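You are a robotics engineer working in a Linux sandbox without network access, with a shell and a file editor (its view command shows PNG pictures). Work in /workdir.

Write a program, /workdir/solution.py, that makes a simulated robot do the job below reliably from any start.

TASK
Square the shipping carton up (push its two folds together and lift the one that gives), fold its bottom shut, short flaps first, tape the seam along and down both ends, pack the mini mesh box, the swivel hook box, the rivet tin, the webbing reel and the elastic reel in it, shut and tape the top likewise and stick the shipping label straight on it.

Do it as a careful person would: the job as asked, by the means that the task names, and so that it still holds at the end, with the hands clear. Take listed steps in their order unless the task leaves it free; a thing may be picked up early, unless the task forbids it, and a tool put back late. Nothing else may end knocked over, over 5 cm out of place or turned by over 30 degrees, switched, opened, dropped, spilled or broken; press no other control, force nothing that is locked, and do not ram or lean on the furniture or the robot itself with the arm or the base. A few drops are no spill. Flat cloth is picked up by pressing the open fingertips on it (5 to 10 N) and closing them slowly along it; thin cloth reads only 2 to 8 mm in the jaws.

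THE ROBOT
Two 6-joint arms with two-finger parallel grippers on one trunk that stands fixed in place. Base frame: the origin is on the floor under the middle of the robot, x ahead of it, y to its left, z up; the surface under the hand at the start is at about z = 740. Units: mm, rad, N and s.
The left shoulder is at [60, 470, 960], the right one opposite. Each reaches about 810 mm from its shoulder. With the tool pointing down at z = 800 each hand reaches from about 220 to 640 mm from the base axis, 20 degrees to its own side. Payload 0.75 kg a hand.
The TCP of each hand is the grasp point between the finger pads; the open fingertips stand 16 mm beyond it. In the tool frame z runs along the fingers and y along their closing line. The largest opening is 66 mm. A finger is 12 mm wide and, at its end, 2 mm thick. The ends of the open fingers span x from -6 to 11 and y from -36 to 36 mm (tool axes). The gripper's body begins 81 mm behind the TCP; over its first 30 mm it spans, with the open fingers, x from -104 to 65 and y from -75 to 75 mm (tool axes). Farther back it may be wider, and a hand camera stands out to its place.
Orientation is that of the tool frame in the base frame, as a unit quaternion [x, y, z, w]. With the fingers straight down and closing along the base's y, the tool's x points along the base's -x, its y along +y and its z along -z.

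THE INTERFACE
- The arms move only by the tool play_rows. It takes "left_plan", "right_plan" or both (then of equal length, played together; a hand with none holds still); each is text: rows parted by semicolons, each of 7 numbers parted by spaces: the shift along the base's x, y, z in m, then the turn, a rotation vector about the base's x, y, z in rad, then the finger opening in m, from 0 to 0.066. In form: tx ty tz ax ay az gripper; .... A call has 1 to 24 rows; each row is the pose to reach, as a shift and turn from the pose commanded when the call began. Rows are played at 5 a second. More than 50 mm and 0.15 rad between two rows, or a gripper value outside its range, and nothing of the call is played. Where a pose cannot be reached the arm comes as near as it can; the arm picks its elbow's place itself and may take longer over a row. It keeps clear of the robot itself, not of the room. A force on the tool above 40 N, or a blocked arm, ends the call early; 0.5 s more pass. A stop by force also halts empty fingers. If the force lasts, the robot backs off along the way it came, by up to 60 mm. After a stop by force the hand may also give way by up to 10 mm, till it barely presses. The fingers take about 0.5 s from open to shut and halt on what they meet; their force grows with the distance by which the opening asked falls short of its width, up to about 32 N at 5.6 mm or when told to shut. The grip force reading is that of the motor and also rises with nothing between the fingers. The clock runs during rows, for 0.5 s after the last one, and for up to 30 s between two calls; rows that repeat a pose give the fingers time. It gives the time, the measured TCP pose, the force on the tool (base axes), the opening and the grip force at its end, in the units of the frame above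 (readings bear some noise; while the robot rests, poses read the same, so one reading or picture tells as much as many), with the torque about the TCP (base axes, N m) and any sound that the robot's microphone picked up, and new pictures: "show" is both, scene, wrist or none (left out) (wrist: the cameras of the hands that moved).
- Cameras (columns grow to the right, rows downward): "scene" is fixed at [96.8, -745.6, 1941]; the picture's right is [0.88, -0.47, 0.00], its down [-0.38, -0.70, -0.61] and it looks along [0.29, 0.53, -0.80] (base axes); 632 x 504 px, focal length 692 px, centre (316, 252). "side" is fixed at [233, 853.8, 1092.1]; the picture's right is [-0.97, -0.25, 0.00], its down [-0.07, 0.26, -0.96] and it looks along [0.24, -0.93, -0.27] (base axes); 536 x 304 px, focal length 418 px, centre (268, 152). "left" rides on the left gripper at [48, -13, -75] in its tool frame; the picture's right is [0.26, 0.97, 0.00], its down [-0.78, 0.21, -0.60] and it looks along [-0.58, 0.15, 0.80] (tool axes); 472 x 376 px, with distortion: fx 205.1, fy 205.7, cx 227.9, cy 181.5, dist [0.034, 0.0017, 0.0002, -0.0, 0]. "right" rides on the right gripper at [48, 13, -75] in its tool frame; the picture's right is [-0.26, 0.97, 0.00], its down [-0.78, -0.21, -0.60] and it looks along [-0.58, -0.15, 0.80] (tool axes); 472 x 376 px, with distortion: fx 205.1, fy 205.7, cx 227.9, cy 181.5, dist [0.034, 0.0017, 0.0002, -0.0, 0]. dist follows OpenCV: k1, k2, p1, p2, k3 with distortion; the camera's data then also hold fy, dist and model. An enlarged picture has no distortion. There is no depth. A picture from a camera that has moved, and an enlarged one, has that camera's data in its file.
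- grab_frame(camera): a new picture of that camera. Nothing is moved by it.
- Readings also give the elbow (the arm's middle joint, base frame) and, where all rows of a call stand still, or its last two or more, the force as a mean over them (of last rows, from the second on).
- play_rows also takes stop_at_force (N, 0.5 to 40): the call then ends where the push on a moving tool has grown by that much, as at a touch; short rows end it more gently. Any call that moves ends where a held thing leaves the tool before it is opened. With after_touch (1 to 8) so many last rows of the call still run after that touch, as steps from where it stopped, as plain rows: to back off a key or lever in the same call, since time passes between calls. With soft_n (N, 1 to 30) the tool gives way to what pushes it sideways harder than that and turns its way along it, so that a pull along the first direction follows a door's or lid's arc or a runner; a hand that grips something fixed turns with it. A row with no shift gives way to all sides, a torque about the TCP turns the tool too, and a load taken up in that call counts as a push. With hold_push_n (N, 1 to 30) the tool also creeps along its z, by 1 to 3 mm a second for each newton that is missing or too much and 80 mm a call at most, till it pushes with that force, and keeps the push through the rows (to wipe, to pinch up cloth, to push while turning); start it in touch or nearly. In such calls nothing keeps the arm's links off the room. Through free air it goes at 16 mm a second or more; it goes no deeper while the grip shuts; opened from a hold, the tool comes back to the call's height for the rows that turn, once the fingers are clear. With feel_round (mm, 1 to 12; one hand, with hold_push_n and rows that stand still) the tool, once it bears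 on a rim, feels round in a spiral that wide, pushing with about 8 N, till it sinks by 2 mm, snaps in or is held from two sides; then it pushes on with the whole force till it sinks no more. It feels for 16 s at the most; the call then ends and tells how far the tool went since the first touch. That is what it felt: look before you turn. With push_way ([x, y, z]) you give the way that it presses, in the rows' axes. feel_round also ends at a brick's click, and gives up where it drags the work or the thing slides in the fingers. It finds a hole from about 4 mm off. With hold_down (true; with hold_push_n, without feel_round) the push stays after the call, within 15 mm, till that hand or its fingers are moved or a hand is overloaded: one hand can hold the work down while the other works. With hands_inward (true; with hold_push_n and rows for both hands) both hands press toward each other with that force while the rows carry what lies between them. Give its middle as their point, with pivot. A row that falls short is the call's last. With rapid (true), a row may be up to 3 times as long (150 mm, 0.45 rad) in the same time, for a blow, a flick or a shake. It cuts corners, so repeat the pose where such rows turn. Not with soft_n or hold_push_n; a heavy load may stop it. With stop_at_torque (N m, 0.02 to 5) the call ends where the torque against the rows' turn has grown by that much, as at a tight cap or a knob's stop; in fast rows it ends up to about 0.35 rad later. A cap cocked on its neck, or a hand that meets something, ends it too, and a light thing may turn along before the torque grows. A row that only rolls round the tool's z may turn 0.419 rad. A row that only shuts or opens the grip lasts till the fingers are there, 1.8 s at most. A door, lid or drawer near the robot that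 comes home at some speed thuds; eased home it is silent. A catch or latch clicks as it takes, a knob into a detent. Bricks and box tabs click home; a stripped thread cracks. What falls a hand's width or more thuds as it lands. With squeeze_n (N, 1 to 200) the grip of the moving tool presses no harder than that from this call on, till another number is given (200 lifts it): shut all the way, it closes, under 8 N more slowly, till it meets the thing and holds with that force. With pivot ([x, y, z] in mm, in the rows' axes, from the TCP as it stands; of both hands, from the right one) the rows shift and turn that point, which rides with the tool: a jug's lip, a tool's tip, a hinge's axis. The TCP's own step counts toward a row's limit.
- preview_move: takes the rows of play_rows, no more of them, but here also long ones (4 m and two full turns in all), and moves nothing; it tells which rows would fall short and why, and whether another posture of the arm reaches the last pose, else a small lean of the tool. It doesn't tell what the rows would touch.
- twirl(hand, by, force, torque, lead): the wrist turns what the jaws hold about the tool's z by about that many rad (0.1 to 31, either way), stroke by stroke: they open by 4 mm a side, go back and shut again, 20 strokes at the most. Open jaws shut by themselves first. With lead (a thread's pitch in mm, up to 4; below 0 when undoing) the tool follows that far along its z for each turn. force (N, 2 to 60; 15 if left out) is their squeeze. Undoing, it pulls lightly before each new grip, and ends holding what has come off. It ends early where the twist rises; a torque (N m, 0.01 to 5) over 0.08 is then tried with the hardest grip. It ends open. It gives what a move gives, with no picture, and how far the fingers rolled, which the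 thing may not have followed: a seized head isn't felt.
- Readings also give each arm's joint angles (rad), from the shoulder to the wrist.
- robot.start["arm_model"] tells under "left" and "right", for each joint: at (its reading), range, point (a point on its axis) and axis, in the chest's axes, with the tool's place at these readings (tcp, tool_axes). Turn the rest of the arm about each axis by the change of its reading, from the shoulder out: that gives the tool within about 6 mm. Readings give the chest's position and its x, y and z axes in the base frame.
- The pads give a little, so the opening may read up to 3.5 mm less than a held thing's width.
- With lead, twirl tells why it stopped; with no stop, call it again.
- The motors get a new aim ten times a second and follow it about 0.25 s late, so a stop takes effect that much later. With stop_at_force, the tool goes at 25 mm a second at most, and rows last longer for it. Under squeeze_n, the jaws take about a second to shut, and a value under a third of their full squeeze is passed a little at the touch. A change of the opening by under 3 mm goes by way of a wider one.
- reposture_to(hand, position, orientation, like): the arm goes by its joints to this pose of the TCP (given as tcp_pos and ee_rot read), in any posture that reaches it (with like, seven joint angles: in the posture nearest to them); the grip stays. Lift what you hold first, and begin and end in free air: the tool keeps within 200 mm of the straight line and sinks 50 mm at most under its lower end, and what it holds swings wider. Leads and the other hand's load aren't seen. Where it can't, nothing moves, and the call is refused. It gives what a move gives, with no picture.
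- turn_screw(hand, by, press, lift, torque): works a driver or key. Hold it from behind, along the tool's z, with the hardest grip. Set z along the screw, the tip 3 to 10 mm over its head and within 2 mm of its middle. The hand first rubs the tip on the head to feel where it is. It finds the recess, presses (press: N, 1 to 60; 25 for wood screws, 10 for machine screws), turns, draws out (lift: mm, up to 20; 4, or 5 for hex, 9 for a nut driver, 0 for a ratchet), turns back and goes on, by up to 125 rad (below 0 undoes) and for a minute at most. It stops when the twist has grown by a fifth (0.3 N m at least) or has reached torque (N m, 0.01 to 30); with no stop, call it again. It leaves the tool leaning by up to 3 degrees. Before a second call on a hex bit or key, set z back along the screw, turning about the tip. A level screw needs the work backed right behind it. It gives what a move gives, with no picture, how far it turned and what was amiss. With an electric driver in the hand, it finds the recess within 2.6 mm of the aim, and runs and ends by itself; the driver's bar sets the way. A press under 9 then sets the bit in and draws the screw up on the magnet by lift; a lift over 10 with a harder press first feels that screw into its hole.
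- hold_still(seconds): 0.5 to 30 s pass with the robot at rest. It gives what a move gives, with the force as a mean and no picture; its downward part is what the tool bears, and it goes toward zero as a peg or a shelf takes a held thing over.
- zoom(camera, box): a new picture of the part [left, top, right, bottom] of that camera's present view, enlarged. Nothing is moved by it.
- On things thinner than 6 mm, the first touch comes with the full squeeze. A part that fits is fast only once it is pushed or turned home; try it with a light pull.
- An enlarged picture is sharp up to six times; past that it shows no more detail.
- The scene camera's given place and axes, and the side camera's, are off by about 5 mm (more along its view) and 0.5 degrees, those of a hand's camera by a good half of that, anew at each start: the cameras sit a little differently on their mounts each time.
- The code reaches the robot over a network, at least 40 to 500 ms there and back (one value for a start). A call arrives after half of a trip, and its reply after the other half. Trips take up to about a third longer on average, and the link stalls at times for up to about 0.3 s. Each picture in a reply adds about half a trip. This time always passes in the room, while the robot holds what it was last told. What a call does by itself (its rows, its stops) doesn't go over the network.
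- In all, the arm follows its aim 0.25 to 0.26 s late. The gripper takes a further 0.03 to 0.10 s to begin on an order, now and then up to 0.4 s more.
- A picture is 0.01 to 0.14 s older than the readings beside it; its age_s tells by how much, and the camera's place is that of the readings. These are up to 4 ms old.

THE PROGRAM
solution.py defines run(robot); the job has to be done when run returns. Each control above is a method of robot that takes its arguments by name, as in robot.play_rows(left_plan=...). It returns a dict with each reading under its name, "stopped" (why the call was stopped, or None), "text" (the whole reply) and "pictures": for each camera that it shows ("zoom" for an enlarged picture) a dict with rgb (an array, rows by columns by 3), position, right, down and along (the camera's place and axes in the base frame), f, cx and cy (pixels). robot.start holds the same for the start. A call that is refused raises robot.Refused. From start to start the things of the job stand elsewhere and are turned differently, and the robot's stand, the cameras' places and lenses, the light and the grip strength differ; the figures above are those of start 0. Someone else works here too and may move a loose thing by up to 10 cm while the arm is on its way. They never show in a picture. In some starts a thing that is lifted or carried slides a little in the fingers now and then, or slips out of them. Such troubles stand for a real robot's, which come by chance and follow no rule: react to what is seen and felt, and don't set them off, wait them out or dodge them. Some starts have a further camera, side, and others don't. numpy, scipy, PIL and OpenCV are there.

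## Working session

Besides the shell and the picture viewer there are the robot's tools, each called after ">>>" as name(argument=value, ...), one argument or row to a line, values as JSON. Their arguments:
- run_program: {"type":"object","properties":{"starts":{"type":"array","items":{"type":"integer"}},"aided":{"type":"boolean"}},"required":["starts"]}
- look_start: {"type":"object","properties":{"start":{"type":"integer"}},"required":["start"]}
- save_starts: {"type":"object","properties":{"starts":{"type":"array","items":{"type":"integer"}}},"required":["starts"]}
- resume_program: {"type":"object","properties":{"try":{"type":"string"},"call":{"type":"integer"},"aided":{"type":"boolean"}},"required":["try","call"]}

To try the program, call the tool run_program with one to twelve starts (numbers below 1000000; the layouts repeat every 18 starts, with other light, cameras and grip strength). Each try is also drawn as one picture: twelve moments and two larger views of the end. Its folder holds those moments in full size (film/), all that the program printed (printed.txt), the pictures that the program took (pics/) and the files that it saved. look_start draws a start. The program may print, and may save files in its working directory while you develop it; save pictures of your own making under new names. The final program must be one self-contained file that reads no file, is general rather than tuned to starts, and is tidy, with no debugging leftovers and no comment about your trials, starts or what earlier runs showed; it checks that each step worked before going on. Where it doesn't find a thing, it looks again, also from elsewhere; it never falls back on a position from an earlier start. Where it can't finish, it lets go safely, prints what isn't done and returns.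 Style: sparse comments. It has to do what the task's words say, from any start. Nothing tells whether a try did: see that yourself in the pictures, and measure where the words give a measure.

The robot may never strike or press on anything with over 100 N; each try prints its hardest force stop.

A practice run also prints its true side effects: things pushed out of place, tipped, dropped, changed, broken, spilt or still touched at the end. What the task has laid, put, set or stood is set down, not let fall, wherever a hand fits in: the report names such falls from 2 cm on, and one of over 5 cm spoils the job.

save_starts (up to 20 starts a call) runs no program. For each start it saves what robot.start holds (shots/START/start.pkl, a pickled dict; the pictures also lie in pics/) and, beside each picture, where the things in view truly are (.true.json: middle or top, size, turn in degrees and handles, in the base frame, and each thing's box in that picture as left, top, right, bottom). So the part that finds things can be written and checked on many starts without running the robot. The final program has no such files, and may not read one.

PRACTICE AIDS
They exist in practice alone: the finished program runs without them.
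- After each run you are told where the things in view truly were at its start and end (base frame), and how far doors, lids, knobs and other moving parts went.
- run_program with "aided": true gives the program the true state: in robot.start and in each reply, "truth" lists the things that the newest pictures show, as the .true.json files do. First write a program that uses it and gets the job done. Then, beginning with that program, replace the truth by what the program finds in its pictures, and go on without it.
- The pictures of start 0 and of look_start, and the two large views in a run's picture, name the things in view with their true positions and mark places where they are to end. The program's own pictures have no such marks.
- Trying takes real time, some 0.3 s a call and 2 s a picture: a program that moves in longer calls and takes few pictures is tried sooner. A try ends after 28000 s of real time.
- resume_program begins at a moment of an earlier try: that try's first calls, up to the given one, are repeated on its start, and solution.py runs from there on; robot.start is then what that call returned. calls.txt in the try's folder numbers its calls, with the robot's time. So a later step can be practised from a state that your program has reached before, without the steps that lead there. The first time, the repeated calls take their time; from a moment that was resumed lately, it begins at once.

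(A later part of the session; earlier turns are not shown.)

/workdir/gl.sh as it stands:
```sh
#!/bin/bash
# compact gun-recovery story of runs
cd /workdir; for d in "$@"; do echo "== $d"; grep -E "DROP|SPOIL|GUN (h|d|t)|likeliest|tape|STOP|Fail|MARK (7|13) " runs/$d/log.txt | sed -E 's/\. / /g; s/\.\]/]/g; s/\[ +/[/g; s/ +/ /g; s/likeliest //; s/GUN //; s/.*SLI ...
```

>>> run_program(
  starts=[0,1,3,4,5,8,10,16],
  aided=true,
)

```text
start 0: the program ran to its end; ended at 408 s after 237 calls; force stops 2, the hardest at 40 N; side effects: picking tray was pushed out of place; picture: runs/102_start0/film.png
truly, at the start (base frame, mm): shipping carton middle [445.0, -60.0, 742.0], turned -84.0 degrees; mini mesh box middle [599.0, 242.0, 762.0], turned -106.0 degrees; shipping carton inside top [400.0, -65.0, 828.0], turned -84.0 degrees; swivel hook box middle [529.0, 308.0, 757.0], turned -106.0 degrees; rivet tin middle [502.0, 210.0, 756.0], turned -106.0 degrees; webbing reel middle [447.0, 337.0, 759.0], turned -106.0 degrees; elastic reel middle [420.0, 240.0, 765.0], turned -106.0 degrees; shipping label middle [636.0, -415.0, 815.0], turned -95.0 degrees; shipping carton left bottom flap middle [351.0, -35.0, 749.0], turned to 0.0 degrees (shut 90.0, open 0.0); shipping carton front bottom flap middle [351.0, -70.0, 742.0], turned to 0.0 degrees (shut 90.0, open 0.0); shipping carton left wall middle [441.0, -25.0, 749.0], turned to 2.0 degrees (shut 90.0, open 0.0); picking tray middle [512.0, 266.0, 746.0], turned -106.0 degrees; shipping carton back bottom flap middle [370.0, -239.0, 752.0], turned to 0.0 degrees (shut 90.0, open 0.0); shipping carton back wall middle [463.0, -229.0, 752.0], turned to 178.0 degrees (shut 90.0,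 open 0.0); shipping carton left top flap middle [530.0, -15.0, 749.0], turned to 0.0 degrees (shut 90.0, open 0.0); shipping carton right bottom flap middle [378.0, -274.0, 745.0], turned to -0.0 degrees (shut 90.0, open 0.0)
truly, at the end (base frame, mm): shipping carton middle [397.0, 85.0, 742.0], turned -91.0 degrees; mini mesh box middle [580.0, 358.0, 762.0], turned -106.0 degrees; shipping carton inside top [352.0, 86.0, 828.0], turned -91.0 degrees; swivel hook box middle [510.0, 425.0, 757.0], turned -106.0 degrees; rivet tin middle [482.0, 327.0, 756.0], turned -106.0 degrees; webbing reel middle [428.0, 454.0, 759.0], turned -106.0 degrees; elastic reel middle [401.0, 358.0, 765.0], turned -106.0 degrees; shipping label middle [636.0, -415.0, 815.0], turned -95.0 degrees; blue tape gun middle [369.0, -402.0, 769.0], turned 178.0 degrees; shipping carton right bottom flap middle [303.0, -119.0, 745.0], turned to -0.0 degrees (shut 90.0, open 0.0); shipping carton right wall middle [393.0, -120.0, 745.0], turned to 2.0 degrees (shut 90.0, open 0.0); shipping carton back bottom flap middle [300.0, -83.0, 752.0], turned to 0.0 degrees (shut 90.0, open 0.0); picking tray middle [493.0, 383.0, 746.0], turned -106.0 degrees; shipping carton back wall middle [394.0, -85.0, 752.0], turned to 178.0 degrees (shut 90.0, open 0.0); shipping carton right top flap middle [483.0, -122.0, 745.0], turned to 0.1 degrees (shut 90.0, open 0.0); shipping carton left bottom flap middle [307.0, 122.0, 749.0], turned to 0.0 degrees (shut 90.0, open 0.0)
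truly, parts that move: shipping carton left bottom flap turns from 90 (shut) to 0 (open) degrees: 0 at the start, 0 to 0 on the way, 0 at the end; shipping carton front bottom flap turns from 90 (shut) to 0 (open) degrees: 0 at the start, 0 to 0.1 on the way, 0.1 at the end; shipping carton left wall turns from 90 (shut) to 0 (open) degrees: 2 at the start, 2 to 2 on the way, 2 at the end; shipping carton back bottom flap turns from 90 (shut) to 0 (open) degrees: 0 at the start, 0 to 0 on the way, 0 at the end; shipping carton back wall turns from 90 (shut) to 0 (open) degrees: 178 at the start, 178 to 178 on the way, 178 at the end; shipping carton left top flap turns from 90 (shut) to 0 (open) degrees: 0 at the start, 0 to 0 on the way, 0 at the end; shipping carton right bottom flap turns from 90 (shut) to 0 (open) degrees: -0 at the start, -0 to -0 on the way, -0 at the end; shipping carton front top flap turns from 90 (shut) to 0 (open) degrees: 0 at the start, 0 to 0.1 on the way, 0.1 at the end

start 1: the program ran to its end; ended at 794 s after 430 calls; force stops 0; side effects: picking tray was pushed out of place; picture: runs/102_start1/film.png
truly, at the start (base frame, mm): shipping carton middle [426.0, 79.0, 742.0], turned -89.0 degrees; mini mesh box middle [742.0, 366.0, 762.0], turned -78.0 degrees; shipping carton inside top [382.0, 78.0, 828.0], turned -89.0 degrees; swivel hook box middle [650.0, 392.0, 757.0], turned -78.0 degrees; rivet tin middle [671.0, 293.0, 756.0], turned -78.0 degrees; webbing reel middle [564.0, 378.0, 759.0], turned -78.0 degrees; elastic reel middle [585.0, 281.0, 765.0], turned -78.0 degrees; shipping label middle [690.0, -325.0, 815.0], turned -92.0 degrees; shipping carton back bottom flap middle [336.0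, -93.0, 752.0], turned to 0.0 degrees (shut 90.0, open 0.0); shipping carton right bottom flap middle [341.0, -128.0, 745.0], turned to -0.0 degrees (shut 90.0, open 0.0); shipping carton front bottom flap middle [333.0, 77.0, 742.0], turned to 0.0 degrees (shut 90.0, open 0.0); shipping carton left bottom flap middle [336.0, 112.0, 749.0], turned to 0.0 degrees (shut 90.0, open 0.0); shipping carton back wall middle [430.0, -91.0, 752.0], turned to 178.0 degrees (shut 90.0, open 0.0); shipping carton left wall middle [426.0, 114.0, 749.0], turned to 2.0 degrees (shut 90.0, open 0.0); picking tray middle [654.0, 347.0, 746.0], turned -78.0 degrees; shipping carton left top flap middle [516.0, 116.0, 749.0], turned to 0.0 degrees (shut 90.0, open 0.0)
truly, at the end (base frame, mm): shipping carton middle [379.0, 127.0, 742.0], turned -127.0 degrees; mini mesh box middle [575.0, 449.0, 762.0], turned -77.0 degrees; shipping carton inside top [343.0, 154.0, 828.0], turned -127.0 degrees; swivel hook box middle [483.0, 474.0, 757.0], turned -77.0 degrees; rivet tin middle [505.0, 375.0, 756.0], turned -77.0 degrees; webbing reel middle [397.0, 459.0, 759.0], turned -77.0 degrees; elastic reel middle [419.0, 362.0, 765.0], turned -77.0 degrees; shipping label middle [690.0, -325.0, 815.0], turned -92.0 degrees; shipping carton left bottom flap middle [328.0, 209.0, 749.0], turned to 0.1 degrees (shut 90.0, open 0.0); picking tray middle [488.0, 429.0, 746.0], turned -77.0 degrees; shipping carton front bottom flap middle [303.0, 183.0, 742.0], turned to 0.0 degrees (shut 90.0, open 0.0); shipping carton left wall middle [400.0, 155.0, 749.0], turned to 2.0 degrees (shut 90.0, open 0.0); blue tape gun middle [450.0, -307.0, 769.0], turned 11.0 degrees; shipping carton left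 top flap middle [472.0, 102.0, 749.0], turned to 0.1 degrees (shut 90.0, open 0.0); shipping carton front top flap middle [454.0, 71.0, 742.0], turned to 0.1 degrees (shut 90.0, open 0.0); shipping carton right top flap middle [328.0, -91.0, 745.0], turned to 0.0 degrees (shut 90.0, open 0.0)
truly, parts that move: shipping carton back bottom flap turns from 90 (shut) to 0 (open) degrees: 0 at the start, 0 to 0 on the way, 0 at the end; shipping carton right bottom flap turns from 90 (shut) to 0 (open) degrees: -0 at the start, -0 to 0.1 on the way, 0.1 at the end; shipping carton front bottom flap turns from 90 (shut) to 0 (open) degrees: 0 at the start, 0 to 0.1 on the way, 0 at the end; shipping carton left bottom flap turns from 90 (shut) to 0 (open) degrees: 0 at the start, 0 to 0.1 on the way, 0.1 at the end; shipping carton back wall turns from 90 (shut) to 0 (open) degrees: 178 at the start, 178 to 178 on the way, 178 at the end; shipping carton left wall turns from 90 (shut) to 0 (open) degrees: 2 at the start, 2 to 2 on the way, 2 at the end; shipping carton left top flap turns from 90 (shut) to 0 (open) degrees: 0 at the start, 0 to 0.1 on the way, 0.1 at the end; shipping carton front top flap turns from 90 (shut) to 0 (open) degrees: 0 at the start, 0 to 0.1 on the way, 0.1 at the end

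start 3: the program ran to its end; ended at 366 s after 227 calls; force stops 4, the hardest at 40 N; side effects: picking tray was pushed out of place; picture: runs/102_start3/film.png
truly, at the start (base frame, mm): shipping carton middle [484.0, -4.0, 742.0], turned -120.0 degrees; mini mesh box middle [550.0, 313.0, 762.0], turned 96.0 degrees; shipping carton inside top [445.0, 18.0, 828.0], turned -120.0 degrees; swivel hook box middle [639.0, 277.0, 757.0], turned 96.0 degrees; rivet tin middle [629.0, 379.0, 756.0], turned 96.0 degrees; webbing reel middle [726.0, 281.0, 759.0], turned 96.0 degrees; elastic reel middle [716.0, 381.0, 765.0], turned 96.0 degrees; shipping label middle [697.0, -387.0, 815.0], turned -78.0 degrees; shipping carton back bottom flap middle [319.0, -106.0, 752.0], turned to 0.0 degrees (shut 90.0, open 0.0); shipping carton back wall middle [400.0, -152.0, 752.0], turned to 178.0 degrees (shut 90.0, open 0.0); shipping carton right bottom flap middle [305.0, -138.0, 745.0], turned to -0.0 degrees (shut 90.0, open 0.0); shipping carton right wall middle [383.0, -183.0, 745.0], turned to 2.0 degrees (shut 90.0, open 0.0); shipping carton front bottom flap middle [402.0, 42.0, 742.0], turned to 0.0 degrees (shut 90.0, open 0.0); shipping carton left bottom flap middle [423.0, 71.0, 749.0], turned to 0.0 degrees (shut 90.0, open 0.0); shipping carton back top flap middle [482.0, -198.0, 752.0], turned to 0.0 degrees (shut 90.0, open 0.0); shipping carton left wall middle [501.0, 26.0, 749.0], turned to 2.0 degrees (shut 90.0, open 0.0)
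truly, at the end (base frame, mm): shipping carton middle [388.0, 76.0, 742.0], turned -88.0 degrees; mini mesh box middle [397.0, 371.0, 762.0], turned 97.0 degrees; shipping carton inside top [343.0, 74.0, 828.0], turned -88.0 degrees; swivel hook box middle [486.0, 337.0, 757.0], turned 97.0 degrees; rivet tin middle [474.0, 439.0, 756.0], turned 97.0 degrees; webbing reel middle [573.0, 342.0, 759.0], turned 97.0 degrees; elastic reel middle [561.0, 441.0, 765.0], turned 97.0 degrees; shipping label middle [697.0, -386.0, 815.0], turned -78.0 degrees; blue tape gun middle [359.0, -397.0, 769.0], turned -171.0 degrees; picking tray middle [486.0, 382.0, 746.0], turned 97.0 degrees; shipping carton right bottom flap middle [305.0, -132.0, 745.0], turned to 0.3 degrees (shut 90.0, open 0.0); shipping carton right wall middle [395.0, -129.0, 745.0], turned to 2.0 degrees (shut 90.0, open 0.0); shipping carton back bottom flap middle [300.0, -97.0, 752.0], turned to 0.0 degrees (shut 90.0, open 0.0); shipping carton left wall middle [386.0, 111.0, 749.0], turned to 2.0 degrees (shut 90.0, open 0.0); shipping carton left bottom flap middle [296.0, 108.0, 749.0], turned to 0.0 degrees (shut 90.0, open 0.0); shipping carton back wall middle [394.0, -94.0, 752.0], turned to 178.0 degrees (shut 90.0, open 0.0)
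truly, parts that move: shipping carton back bottom flap turns from 90 (shut) to 0 (open) degrees: 0 at the start, 0 to 0 on the way, 0 at the end; shipping carton back wall turns from 90 (shut) to 0 (open) degrees: 178 at the start, 178 to 178 on the way, 178 at the end; shipping carton right bottom flap turns from 90 (shut) to 0 (open) degrees: -0 at the start, -0 to 0.3 on the way, 0.3 at the end; shipping carton right wall turns from 90 (shut) to 0 (open) degrees: 2 at the start, 2 to 2 on the way, 2 at the end; shipping carton front bottom flap turns from 90 (shut) to 0 (open) degrees: 0 at the start, 0 to 0.1 on the way, 0.1 at the end; shipping carton left bottom flap turns from 90 (shut) to 0 (open) degrees: 0 at the start, 0 to 0 on the way, 0 at the end; shipping carton back top flap turns from 90 (shut) to 0 (open) degrees: 0 at the start, 0 to 0.2 on the way, 0.2 at the end; shipping carton left wall turns from 90 (shut) to 0 (open) degrees: 2 at the start, 2 to 2 on the way, 2 at the end

start 4: the program ran to its end; ended at 770 s after 372 calls; force stops 1, the hardest at 40 N; side effects: picking tray was pushed out of place; picture: runs/102_start4/film.png
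truly, at the start (base frame, mm): shipping carton middle [401.0, -1.0, 742.0], turned -95.0 degrees; mini mesh box middle [512.0, 334.0, 762.0], turned 74.0 degrees; shipping carton inside top [356.0, 4.0, 828.0], turned -95.0 degrees; swivel hook box middle [582.0, 267.0, 757.0], turned 74.0 degrees; rivet tin middle [609.0, 365.0, 756.0], turned 74.0 degrees; webbing reel middle [664.0, 239.0, 759.0], turned 74.0 degrees; elastic reel middle [691.0, 335.0, 765.0], turned 74.0 degrees; shipping label middle [657.0, -380.0, 815.0], turned -90.0 degrees; shipping carton back bottom flap middle [291.0, -161.0, 752.0], turned to 0.0 degrees (shut 90.0, open 0.0); shipping carton back wall middle [385.0, -170.0, 752.0], turned to 178.0 degrees (shut 90.0, open 0.0); shipping carton right bottom flap middle [292.0, -196.0, 745.0], turned to -0.0 degrees (shut 90.0, open 0.0); shipping carton right wall middle [381.0, -205.0, 745.0], turned to 2.0 degrees (shut 90.0, open 0.0); shipping carton front bottom flap middle [307.0, 8.0, 742.0], turned to 0.0 degrees (shut 90.0, open 0.0); shipping carton left bottom flap middle [314.0, 43.0, 749.0], turned to 0.0 degrees (shut 90.0, open 0.0); shipping carton left wall middle [404.0, 34.0, 749.0], turned to 2.0 degrees (shut 90.0, open 0.0); shipping carton back top flap middle [478.0, -178.0, 752.0], turned to 0.0 degrees (shut 90.0, open 0.0)
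truly, at the end (base frame, mm): shipping carton middle [422.0, 87.0, 742.0], turned -129.0 degrees; mini mesh box middle [407.0, 419.0, 762.0], turned 75.0 degrees; shipping carton inside top [387.0, 115.0, 828.0], turned -129.0 degrees; swivel hook box middle [477.0, 354.0, 757.0], turned 75.0 degrees; rivet tin middle [503.0, 452.0, 756.0], turned 75.0 degrees; webbing reel middle [560.0, 327.0, 759.0], turned 75.0 degrees; elastic reel middle [586.0, 423.0, 765.0], turned 75.0 degrees; shipping label middle [657.0, -380.0, 815.0], turned -90.0 degrees; blue tape gun middle [432.0, -382.0, 769.0], turned -15.0 degrees; picking tray middle [493.0, 396.0, 746.0], turned 75.0 degrees; shipping carton left bottom flap middle [374.0, 171.0, 748.0], turned to 0.2 degrees (shut 90.0, open 0.0); shipping carton front bottom flap middle [349.0, 146.0, 742.0], turned to 0.0 degrees (shut 90.0, open 0.0); label feeder middle [683.0, -380.0, 777.0], turned -90.0 degrees; shipping carton left wall middle [444.0, 114.0, 749.0], turned to 2.0 degrees (shut 90.0, open 0.0); navy mesh sample middle [359.0, 655.0, 757.0]; shipping carton left top flap middle [513.0, 57.0, 749.0], turned to 0.2 degrees (shut 90.0, open 0.0)
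truly, parts that move: shipping carton back bottom flap turns from 90 (shut) to 0 (open) degrees: 0 at the start, 0 to 0.2 on the way, 0.2 at the end; shipping carton back wall turns from 90 (shut) to 0 (open) degrees: 178 at the start, 178 to 178 on the way, 178 at the end; shipping carton right bottom flap turns from 90 (shut) to 0 (open) degrees: -0 at the start, -0 to 0.1 on the way, 0.1 at the end; shipping carton right wall turns from 90 (shut) to 0 (open) degrees: 2 at the start, 2 to 2 on the way, 2 at the end; shipping carton front bottom flap turns from 90 (shut) to 0 (open) degrees: 0 at the start, 0 to 0.1 on the way, 0 at the end; shipping carton left bottom flap turns from 90 (shut) to 0 (open) degrees: 0 at the start, 0 to 0.2 on the way, 0.2 at the end; shipping carton left wall turns from 90 (shut) to 0 (open) degrees: 2 at the start, 2 to 2 on the way, 2 at the end; shipping carton back top flap turns from 90 (shut) to 0 (open) degrees: 0 at the start, 0 to 0.7 on the way, 0.5 at the end

start 5: the program ran to its end; ended at 667 s after 369 calls; force stops 0; side effects: picking tray was pushed out of place; picture: runs/102_start5/film.png
truly, at the start (base frame, mm): shipping carton middle [315.0, -4.0, 742.0], turned -85.0 degrees; mini mesh box middle [648.0, 251.0, 762.0], turned -86.0 degrees; shipping carton inside top [270.0, -8.0, 828.0], turned -85.0 degrees; swivel hook box middle [560.0, 290.0, 757.0], turned -86.0 degrees; rivet tin middle [567.0, 188.0, 756.0], turned -86.0 degrees; webbing reel middle [473.0, 289.0, 759.0], turned -86.0 degrees; elastic reel middle [479.0, 189.0, 765.0], turned -86.0 degrees; shipping label middle [706.0, -410.0, 815.0], turned -89.0 degrees; shipping carton back wall middle [329.0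, -174.0, 752.0], turned to 178.0 degrees (shut 90.0, open 0.0); shipping carton left top flap middle [402.0, 38.0, 749.0], turned to 0.0 degrees (shut 90.0, open 0.0); shipping carton left wall middle [312.0, 31.0, 749.0], turned to 2.0 degrees (shut 90.0, open 0.0); shipping carton back top flap middle [423.0, -166.0, 752.0], turned to 0.0 degrees (shut 90.0, open 0.0); shipping carton back bottom flap middle [236.0, -182.0, 752.0], turned to 0.0 degrees (shut 90.0, open 0.0); shipping carton front top flap middle [408.0, 4.0, 742.0], turned to 0.0 degrees (shut 90.0, open 0.0); picking tray middle [558.0, 245.0, 746.0], turned -86.0 degrees; shipping carton front bottom flap middle [221.0, -12.0, 742.0], turned to 0.0 degrees (shut 90.0, open 0.0)
truly, at the end (base frame, mm): shipping carton middle [387.0, 88.0, 742.0], turned -114.0 degrees; mini mesh box middle [566.0, 373.0, 762.0], turned -86.0 degrees; shipping carton inside top [346.0, 106.0, 828.0], turned -114.0 degrees; swivel hook box middle [479.0, 412.0, 757.0], turned -86.0 degrees; rivet tin middle [485.0, 310.0, 756.0], turned -86.0 degrees; webbing reel middle [391.0, 412.0, 759.0], turned -86.0 degrees; elastic reel middle [398.0, 312.0, 765.0], turned -86.0 degrees; shipping label middle [706.0, -411.0, 815.0], turned -88.0 degrees; picking tray middle [477.0, 367.0, 746.0], turned -86.0 degrees; shipping carton left bottom flap middle [319.0, 156.0, 749.0], turned to 0.0 degrees (shut 90.0, open 0.0); blue tape gun middle [490.0, -376.0, 769.0], turned -19.0 degrees; shipping carton left wall middle [401.0, 120.0, 749.0], turned to 2.0 degrees (shut 90.0, open 0.0); shipping carton front bottom flap middle [301.0, 125.0, 742.0], turned to 0.1 degrees (shut 90.0, open 0.0); navy mesh sample middle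 [359.0, 606.0, 758.0]; shipping carton right top flap middle [388.0, -136.0, 745.0], turned to -0.0 degrees (shut 90.0, open 0.0); shipping carton left top flap middle [484.0, 84.0, 749.0], turned to 0.0 degrees (shut 90.0, open 0.0)
truly, parts that move: shipping carton back wall turns from 90 (shut) to 0 (open) degrees: 178 at the start, 178 to 178 on the way, 178 at the end; shipping carton left top flap turns from 90 (shut) to 0 (open) degrees: 0 at the start, 0 to 0 on the way, 0 at the end; shipping carton left wall turns from 90 (shut) to 0 (open) degrees: 2 at the start, 2 to 2 on the way, 2 at the end; shipping carton back top flap turns from 90 (shut) to 0 (open) degrees: 0 at the start, 0 to 0 on the way, 0 at the end; shipping carton back bottom flap turns from 90 (shut) to 0 (open) degrees: 0 at the start, 0 to 0 on the way, 0 at the end; shipping carton front top flap turns from 90 (shut) to 0 (open) degrees: 0 at the start, 0 to 0.1 on the way, 0.1 at the end; shipping carton front bottom flap turns from 90 (shut) to 0 (open) degrees: 0 at the start, 0 to 0.1 on the way, 0.1 at the end; shipping carton left bottom flap turns from 90 (shut) to 0 (open) degrees: 0 at the start, 0 to 0 on the way, 0 at the end

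start 8: the program ran to its end; ended at 546 s after 312 calls; force stops 0; side effects: picking tray was pushed out of place; picture: runs/102_start8/film.png
truly, at the start (base frame, mm): shipping carton middle [452.0, 128.0, 742.0], turned -118.0 degrees; mini mesh box middle [483.0, 398.0, 762.0], turned 93.0 degrees; shipping carton inside top [413.0, 149.0, 828.0], turned -118.0 degrees; swivel hook box middle [570.0, 357.0, 757.0], turned 93.0 degrees; rivet tin middle [565.0, 459.0, 756.0], turned 93.0 degrees; webbing reel middle [658.0, 357.0, 759.0], turned 93.0 degrees; elastic reel middle [653.0, 457.0, 765.0], turned 93.0 degrees; shipping label middle [644.0, -300.0, 815.0], turned -93.0 degrees; shipping carton back wall middle [371.0, -22.0, 752.0], turned to 178.0 degrees (shut 90.0, open 0.0); shipping carton right wall middle [354.0, -53.0, 745.0], turned to 2.0 degrees (shut 90.0, open 0.0); shipping carton back bottom flap middle [288.0, 23.0, 752.0], turned to 0.0 degrees (shut 90.0, open 0.0); shipping carton right bottom flap middle [275.0, -10.0, 745.0], turned to -0.0 degrees (shut 90.0, open 0.0); shipping carton back top flap middle [453.0, -66.0, 752.0], turned to 0.0 degrees (shut 90.0, open 0.0); shipping carton right top flap middle [433.0, -95.0, 745.0], turned to -0.0 degrees (shut 90.0, open 0.0); shipping carton front bottom flap middle [369.0, 173.0, 742.0], turned to 0.0 degrees (shut 90.0, open 0.0); shipping carton left wall middle [469.0, 159.0, 749.0], turned to 2.0 degrees (shut 90.0, open 0.0)
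truly, at the end (base frame, mm): shipping carton middle [397.0, 157.0, 742.0], turned -91.0 degrees; mini mesh box middle [405.0, 434.0, 762.0], turned 93.0 degrees; shipping carton inside top [352.0, 158.0, 828.0], turned -91.0 degrees; swivel hook box middle [492.0, 394.0, 757.0], turned 93.0 degrees; rivet tin middle [487.0, 495.0, 756.0], turned 93.0 degrees; webbing reel middle [579.0, 393.0, 759.0], turned 93.0 degrees; elastic reel middle [575.0, 493.0, 765.0], turned 93.0 degrees; shipping label middle [644.0, -300.0, 815.0], turned -93.0 degrees; label feeder middle [670.0, -301.0, 777.0], turned -93.0 degrees; blue tape gun middle [734.0, -116.0, 789.0], turned 120.0 degrees; shipping carton left wall middle [398.0, 192.0, 749.0], turned to 2.0 degrees (shut 90.0, open 0.0); shipping carton left bottom flap middle [308.0, 194.0, 749.0], turned to 0.0 degrees (shut 90.0, open 0.0); picking tray middle [495.0, 439.0, 746.0], turned 93.0 degrees; shipping carton left top flap middle [487.0, 191.0, 749.0], turned to 0.0 degrees (shut 90.0, open 0.0); shipping carton front bottom flap middle [303.0, 159.0, 742.0], turned to 0.0 degrees (shut 90.0, open 0.0); shipping carton front top flap middle [491.0, 155.0, 742.0], turned to 0.0 degrees (shut 90.0, open 0.0)
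truly, parts that move: shipping carton back wall turns from 90 (shut) to 0 (open) degrees: 178 at the start, 178 to 178 on the way, 178 at the end; shipping carton right wall turns from 90 (shut) to 0 (open) degrees: 2 at the start, 2 to 2 on the way, 2 at the end; shipping carton back bottom flap turns from 90 (shut) to 0 (open) degrees: 0 at the start, 0 to 0 on the way, 0 at the end; shipping carton right bottom flap turns from 90 (shut) to 0 (open) degrees: -0 at the start, -0 to -0 on the way, 0 at the end; shipping carton back top flap turns from 90 (shut) to 0 (open) degrees: 0 at the start, 0 to 0 on the way, 0 at the end; shipping carton right top flap turns from 90 (shut) to 0 (open) degrees: -0 at the start, -0 to -0 on the way, 0 at the end; shipping carton front bottom flap turns from 90 (shut) to 0 (open) degrees: 0 at the start, 0 to 0.1 on the way, 0 at the end; shipping carton left wall turns from 90 (shut) to 0 (open) degrees: 2 at the start, 2 to 2 on the way, 2 at the end

start 10: the program ran to its end; ended at 678 s after 365 calls; force stops 0; side effects: picking tray was pushed out of place; picture: runs/102_start10/film.png
truly, at the start (base frame, mm): shipping carton middle [385.0, 102.0, 742.0], turned -102.0 degrees; mini mesh box middle [605.0, 254.0, 762.0], turned 180.0 degrees; shipping carton inside top [341.0, 111.0, 828.0], turned -102.0 degrees; swivel hook box middle [650.0, 339.0, 757.0], turned 180.0 degrees; rivet tin middle [548.0, 339.0, 756.0], turned 180.0 degrees; webbing reel middle [655.0, 426.0, 759.0], turned 180.0 degrees; elastic reel middle [555.0, 426.0, 765.0], turned 180.0 degrees; shipping label middle [607.0, -333.0, 815.0], turned -76.0 degrees; navy mesh sample middle [309.0, 705.0, 757.0];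 shipping carton back bottom flap middle [258.0, -45.0, 752.0], turned to 0.0 degrees (shut 90.0, open 0.0); shipping carton back wall middle [349.0, -64.0, 752.0], turned to 178.0 degrees (shut 90.0, open 0.0); shipping carton right bottom flap middle [254.0, -80.0, 745.0], turned to -0.0 degrees (shut 90.0, open 0.0); shipping carton right wall middle [342.0, -99.0, 745.0], turned to 2.0 degrees (shut 90.0, open 0.0); shipping carton back top flap middle [441.0, -84.0, 752.0], turned to 0.0 degrees (shut 90.0, open 0.0); shipping carton front bottom flap middle [293.0, 122.0, 742.0], turned to 0.0 degrees (shut 90.0, open 0.0); shipping carton left bottom flap middle [304.0, 155.0, 749.0], turned to 0.0 degrees (shut 90.0, open 0.0)
truly, at the end (base frame, mm): mini mesh box middle [538.0, 339.0, 762.0], turned -180.0 degrees; shipping carton inside top [353.0, 153.0, 828.0], turned -130.0 degrees; swivel hook box middle [582.0, 424.0, 757.0], turned -180.0 degrees; rivet tin middle [480.0, 423.0, 756.0], turned -180.0 degrees; webbing reel middle [587.0, 511.0, 759.0], turned -180.0 degrees; elastic reel middle [487.0, 511.0, 765.0], turned -180.0 degrees; shipping label middle [607.0, -333.0, 815.0], turned -76.0 degrees; shipping carton left bottom flap middle [340.0, 209.0, 748.0], turned to 0.3 degrees (shut 90.0, open 0.0); shipping carton front bottom flap middle [315.0, 185.0, 742.0], turned to 0.0 degrees (shut 90.0, open 0.0); shipping carton left wall middle [410.0, 152.0, 749.0], turned to 2.0 degrees (shut 90.0, open 0.0); blue tape gun middle [363.0, -298.0, 769.0], turned -17.0 degrees; picking tray middle [537.0, 429.0, 746.0], turned -180.0 degrees; shipping carton left top flap middle [479.0, 95.0, 748.0], turned to 0.3 degrees (shut 90.0, open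 0.0); shipping carton right top flap middle [326.0, -90.0, 745.0], turned to -0.1 degrees (shut 90.0, open 0.0); shipping carton back top flap middle [352.0, -66.0, 751.0], turned to 0.5 degrees (shut 90.0, open 0.0); shipping carton front top flap middle [460.0, 65.0, 742.0], turned to 0.0 degrees (shut 90.0, open 0.0)
truly, parts that move: shipping carton back bottom flap turns from 90 (shut) to 0 (open) degrees: 0 at the start, 0 to 0.4 on the way, 0.3 at the end; shipping carton back wall turns from 90 (shut) to 0 (open) degrees: 178 at the start, 178 to 178 on the way, 178 at the end; shipping carton right bottom flap turns from 90 (shut) to 0 (open) degrees: -0 at the start, -0.1 to 0.3 on the way, 0.1 at the end; shipping carton right wall turns from 90 (shut) to 0 (open) degrees: 2 at the start, 2 to 2 on the way, 2 at the end; shipping carton back top flap turns from 90 (shut) to 0 (open) degrees: 0 at the start, 0 to 0.5 on the way, 0.5 at the end; shipping carton front bottom flap turns from 90 (shut) to 0 (open) degrees: 0 at the start, -0.1 to 0.1 on the way, 0 at the end; shipping carton left bottom flap turns from 90 (shut) to 0 (open) degrees: 0 at the start, 0 to 0.4 on the way, 0.3 at the end; shipping carton left wall turns from 90 (shut) to 0 (open) degrees: 2 at the start, 2 to 2 on the way, 2 at the end

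start 16: the program ran to its end; ended at 1127 s after 565 calls; force stops 0; side effects: picking tray was pushed out of place; picture: runs/102_start16/film.png
truly, at the start (base frame, mm): shipping carton middle [477.0, -42.0, 742.0], turned -83.0 degrees; mini mesh box middle [524.0, 330.0, 762.0], turned -2.0 degrees; shipping carton inside top [433.0, -47.0, 828.0], turned -83.0 degrees; swivel hook box middle [476.0, 246.0, 757.0], turned -2.0 degrees; rivet tin middle [578.0, 243.0, 756.0], turned -2.0 degrees; webbing reel middle [468.0, 160.0, 759.0], turned -2.0 degrees; elastic reel middle [568.0, 156.0, 765.0], turned -2.0 degrees; shipping label middle [709.0, -440.0, 815.0], turned -115.0 degrees; picking tray middle [521.0, 240.0, 746.0], turned -2.0 degrees; shipping carton front bottom flap middle [384.0, -53.0, 742.0], turned to 0.0 degrees (shut 90.0, open 0.0); shipping carton left bottom flap middle [384.0, -18.0, 749.0], turned to 0.0 degrees (shut 90.0, open 0.0); shipping carton back bottom flap middle [405.0, -222.0, 752.0], turned to 0.0 degrees (shut 90.0, open 0.0); shipping carton right bottom flap middle [413.0, -256.0, 745.0], turned to -0.0 degrees (shut 90.0, open 0.0); shipping carton left wall middle [473.0, -7.0, 749.0], turned to 2.0 degrees (shut 90.0, open 0.0); shipping carton back wall middle [498.0, -211.0, 752.0], turned to 178.0 degrees (shut 90.0, open 0.0); shipping carton right wall middle [502.0, -246.0, 745.0], turned to 2.0 degrees (shut 90.0, open 0.0)
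truly, at the end (base frame, mm): shipping carton middle [345.0, 141.0, 748.0], turned -83.0 degrees; mini mesh box middle [495.0, 476.0, 762.0], turned -2.0 degrees; shipping carton inside top [300.0, 132.0, 834.0], turned -83.0 degrees; swivel hook box middle [477.0, 390.0, 757.0], turned -2.0 degrees; rivet tin middle [579.0, 386.0, 756.0], turned -2.0 degrees; webbing reel middle [469.0, 303.0, 759.0], turned -2.0 degrees; elastic reel middle [569.0, 300.0, 765.0], turned -2.0 degrees; shipping label middle [709.0, -440.0, 815.0], turned -115.0 degrees; blue tape gun middle [456.0, -468.0, 769.0], turned 20.0 degrees; shipping carton left wall middle [341.0, 176.0, 756.0], turned to 2.0 degrees (shut 90.0, open 0.0); shipping carton left top flap middle [430.0, 187.0, 758.0], turned to -0.8 degrees (shut 90.0, open 0.0); picking tray middle [522.0, 384.0, 746.0], turned -2.0 degrees; shipping carton left bottom flap middle [251.0, 165.0, 755.0], turned to 0.0 degrees (shut 90.0, open 0.0); shipping carton front top flap middle [438.0, 153.0, 750.0], turned to 1.2 degrees (shut 90.0, open 0.0); shipping carton front bottom flap middle [252.0, 130.0, 747.0], turned to 0.3 degrees (shut 90.0, open 0.0); navy mesh sample middle [359.0, 606.0, 757.0]
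truly, parts that move: shipping carton front bottom flap turns from 90 (shut) to 0 (open) degrees: 0 at the start, 0 to 0.3 on the way, 0.3 at the end; shipping carton left bottom flap turns from 90 (shut) to 0 (open) degrees: 0 at the start, 0 to 0 on the way, 0 at the end; shipping carton back bottom flap turns from 90 (shut) to 0 (open) degrees: 0 at the start, 0 to 0 on the way, 0 at the end; shipping carton right bottom flap turns from 90 (shut) to 0 (open) degrees: -0 at the start, -0 to -0 on the way, -0 at the end; shipping carton left wall turns from 90 (shut) to 0 (open) degrees: 2 at the start, 2 to 2 on the way, 2 at the end; shipping carton back wall turns from 90 (shut) to 0 (open) degrees: 178 at the start, 178 to 178 on the way, 178 at the end; shipping carton right wall turns from 90 (shut) to 0 (open) degrees: 2 at the start, 2 to 2 on the way, 2 at the end; shipping carton left top flap turns from 90 (shut) to 0 (open) degrees: 0 at the start, -0.8 to 0 on the way, -0.8 at the end
```

```bash
cd /workdir && C=900 ./gl.sh $(ls runs | grep ^102_) | sed -E 's/take_gun:[0-9]+ //g; s/SLIP [0-9]+ take_gun;//g'
```

```text
== 102_start0
DROP 192.3 [528 -380 861]; roll up 0.48 [385 -241] -171; hub up 1.02 [388 -265] -172; hang False; drag; hub up 0.84 [334 -389] -167; hang False; drag; hub up 0.80 [333 -395] -167; hang False; drag; hub up 0.84 [328 -433] -163; hang False; drag; hub up 1.03 [324 -435] -164; hang False;STOP 321 [321., -428., 816]; drag; hub up 1.01 [309 -416] -166; hang False;STOP 341 [307., -407., 816]; drag; hub up 0.84 [344 -457] -168; hang False; drag; hub up 1.02 [341 -443] -174; hang False; drag; hub up 1.03 [335 -425] -178; hang False; drag;Fail Failed('the tape gun is not back in its place') [12, 1690];

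== 102_start1
DROP 178.8 [575 -367 812]; roll down 0.52 [528 -198] -55; roll down 0.81 [524 -191] -51; topple; hub up 0.86 [436 -248] -71; hang False; drag; hub up 1.07 [473 -376] -74; hang True; hub up 0.92 [483 -297] 12;MARK 7 ok 154;DROP 341.7 [569 -293 855]; hub up 1.03 [570 -202] -100; hang False; drag; hub up 1.07 [519 -315] -106; hang True; hub up 0.91 [487 -292] 11;MARK 7 ok 122;DROP 463.5 [571 -267 864]; hub up 0.55 [651 -106] 151; hub up 0.95 [654 -105] 154; hang False; drag; hub up 1.05 [534 -187] 149; hang False; drag; hub up 1.09 [419 -256] 147; hang True; hub up 0.94 [486 -296] 11;MARK 7 ok 167;DROP 631.0 [568 -248 870]; roll up 0.60 [831 -334] -70; hub up 0.66 [690 -115] 116; hub up 1.00 [691 -118] 117; hang False; drag; hub up 1.05 [584 -157] 139; hang False; 

== 102_start10
DROP 177.9 [492 -292 858]; roll up 0.54 [390 -171] -177; hub up 0.90 [373 -203] -177; hang False; drag; hub up 0.79 [335 -329] -152; hub up 1.01 [335 -328] -154; hang True; hub up 1.06 [387 -295] -17;MARK 7 ok 154;DROP 339.5 [545 -171 895]; hub up 0.80 [691 -156] 115; hub up 1.00 [692 -155] 114; hang False; drag; hub up 1.06 [572 -193] 146; hang False; drag; hub up 0.84 [455 -235] 170; hang False; drag; hub up 0.85 [357 -331] -176; hang True; hub up 1.07 [400 -298] -17;MARK 7 ok 185;DROP 523.5 [518 -242 874]; hub up 0.82 [470 -189] 177; hang True; hub up 1.06 [403 -300] -17;MARK 7 ok 102;DROP 619.3 [513 -400 754]; hub up 0.96 [446 -331] -31; hang True; hub up 1.06 [399 -297] -17;MARK 7 ok 82;

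== 102_start16
DROP 219.3 [547 -265 886]; plate up 0.47 [407 -424] 114; plate up 0.85 [409 -428] 113; plate up 0.74 [402 -450] 114; plate up 0.85 [400 -448] 114; hang True; hub up 0.83 [491 -444] 20;MARK 7 ok 182;DROP 392.9 [544 -349 862]; plate up 0.88 [298 -376] 85; hang True; hub up 0.82 [497 -444] 20;MARK 7 ok 274;DROP 669.4 [552 -212 895]; plate up 0.67 [470 -440] 130; plate up 0.84 [470 -442] 127; hang True; hub up 0.83 [490 -444] 21;MARK 7 ok 122;DROP 783.1 [621 -434 768]; roll down 0.98 [513 -508] 72; topple; roll down 0.95 [572 -530] 56; topple; roll down 0.93 [622 -572] 39; topple; roll down 0.79 [658 -620] 24; roll down 0.91 [659 -619] 25; topple; roll down 0.76 [694 -673] 9; roll down 0.91 [673 -675] 9; topple; roll down 0.72 [700 -733] -7; roll down 0.82 [680 -730

== 102_start3
DROP 180.2 [548 -355 858]; roll down 0.81 [605 -300] -176; topple; hub up 0.83 [599 -273] -176; hang False; drag; hub up 0.85 [472 -333] -175; hang False; drag; hub up 0.85 [349 -395] -176; hang False;STOP 264 [347., -387., 815]; drag; hub up 0.85 [311 -411] -176; hang False;STOP 283 [307., -404., 815]; drag; hub up 0.85 [353 -392] -174; hang False; drag; hub up 1.01 [336 -403] -175; hang False;STOP 322 [331., -395., 815]; drag; hub up 0.85 [299 -425] -173; hang False;STOP 341 [300., -417., 815]; drag; hub up 0.85 [339 -400] -172; hang False; drag;Fail Failed('the tape gun is not back in its place') [12, 1690];

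== 102_start4
DROP 210.7 [548 -271 875]; roll down 0.91 [593 -276] -169; topple; hub up 0.82 [586 -214] 175; hang False; drag; hub up 1.06 [491 -264] 167;STOP 293 [618., -262., 783]; hang True; hub up 1.03 [468 -370] 1;MARK 7 ok 168;DROP 382.9 [559 -156 906]; plate up 0.62 [664 -248] 164; plate up 0.69 [664 -249] 162; hang False; drag; plate up 0.81 [533 -224] 164; hang False; drag; plate up 0.91 [409 -272] 171; hang True; hub up 1.03 [468 -371] 1;MARK 7 ok 179;DROP 563.6 [555 -239 883]; hub up 0.71 [731 -155] 102; hub up 0.97 [731 -153] 103; hang False; drag; hub up 1.01 [614 -187] 128; hang False; drag; hub up 1.07 [501 -219] 143; hang True; hub up 1.04 [472 -372] 1;MARK 7 ok 197;DROP 752.9 [602 -454 754]; hub up 0.85 [467 -384] -16;MARK 7 ok 50;

== 102_start5
DROP 179.2 [562 -196 900]; plate up 0.73 [670 -299] -169; plate up 0.78 [674 -298] -172; hang False; drag; plate up 0.85 [560 -246] 163; hang False; drag; plate up 0.91 [435 -276] 164; hang True; hub up 1.05 [535 -378] -19;MARK 7 ok 144;DROP 328.1 [568 -278 871]; hub up 0.75 [756 -227] -68; hub up 0.87 [757 -226] 141; hang False; drag; hub up 1.06 [637 -249] 147; hang False; drag; hub up 1.07 [500 -276] 152; hang True; hub up 1.04 [539 -380] -19;MARK 7 ok 165;DROP 489.2 [579 -398 844]; plate up 0.88 [500 -425] 119; hang True; hub up 1.05 [533 -375] -19;MARK 7 ok 89;DROP 575.5 [612 -493 785]; roll down 0.45 [397 -334] -168; hub up 1.04 [395 -337] -175; hang True; hub up 1.05 [529 -376] -19;MARK 7 ok 118;

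== 102_start8
DROP 208.3 [555 -140 909]; roll down 0.64 [649 -172] 169; roll down 0.88 [654 -172] 168; topple; roll down 0.93 [673 -119] 140; topple; roll down 0.88 [712 -76] 121; roll down 0.83 [710 -75] 121; roll down 0.73 [711 -79] 119; roll down 0.88 [713 -75] 120; roll down 0.73 [715 -74] 120; roll down 0.88 [712 -75] 122; roll down 0.87 [712 -75] 122; roll down 0.87 [713 -74] 121; roll down 0.74 [714 -78] 121; roll down 0.87 [714 -74] 120;Fail Failed('the tape gun is not back in its place') [12, 1690];
```

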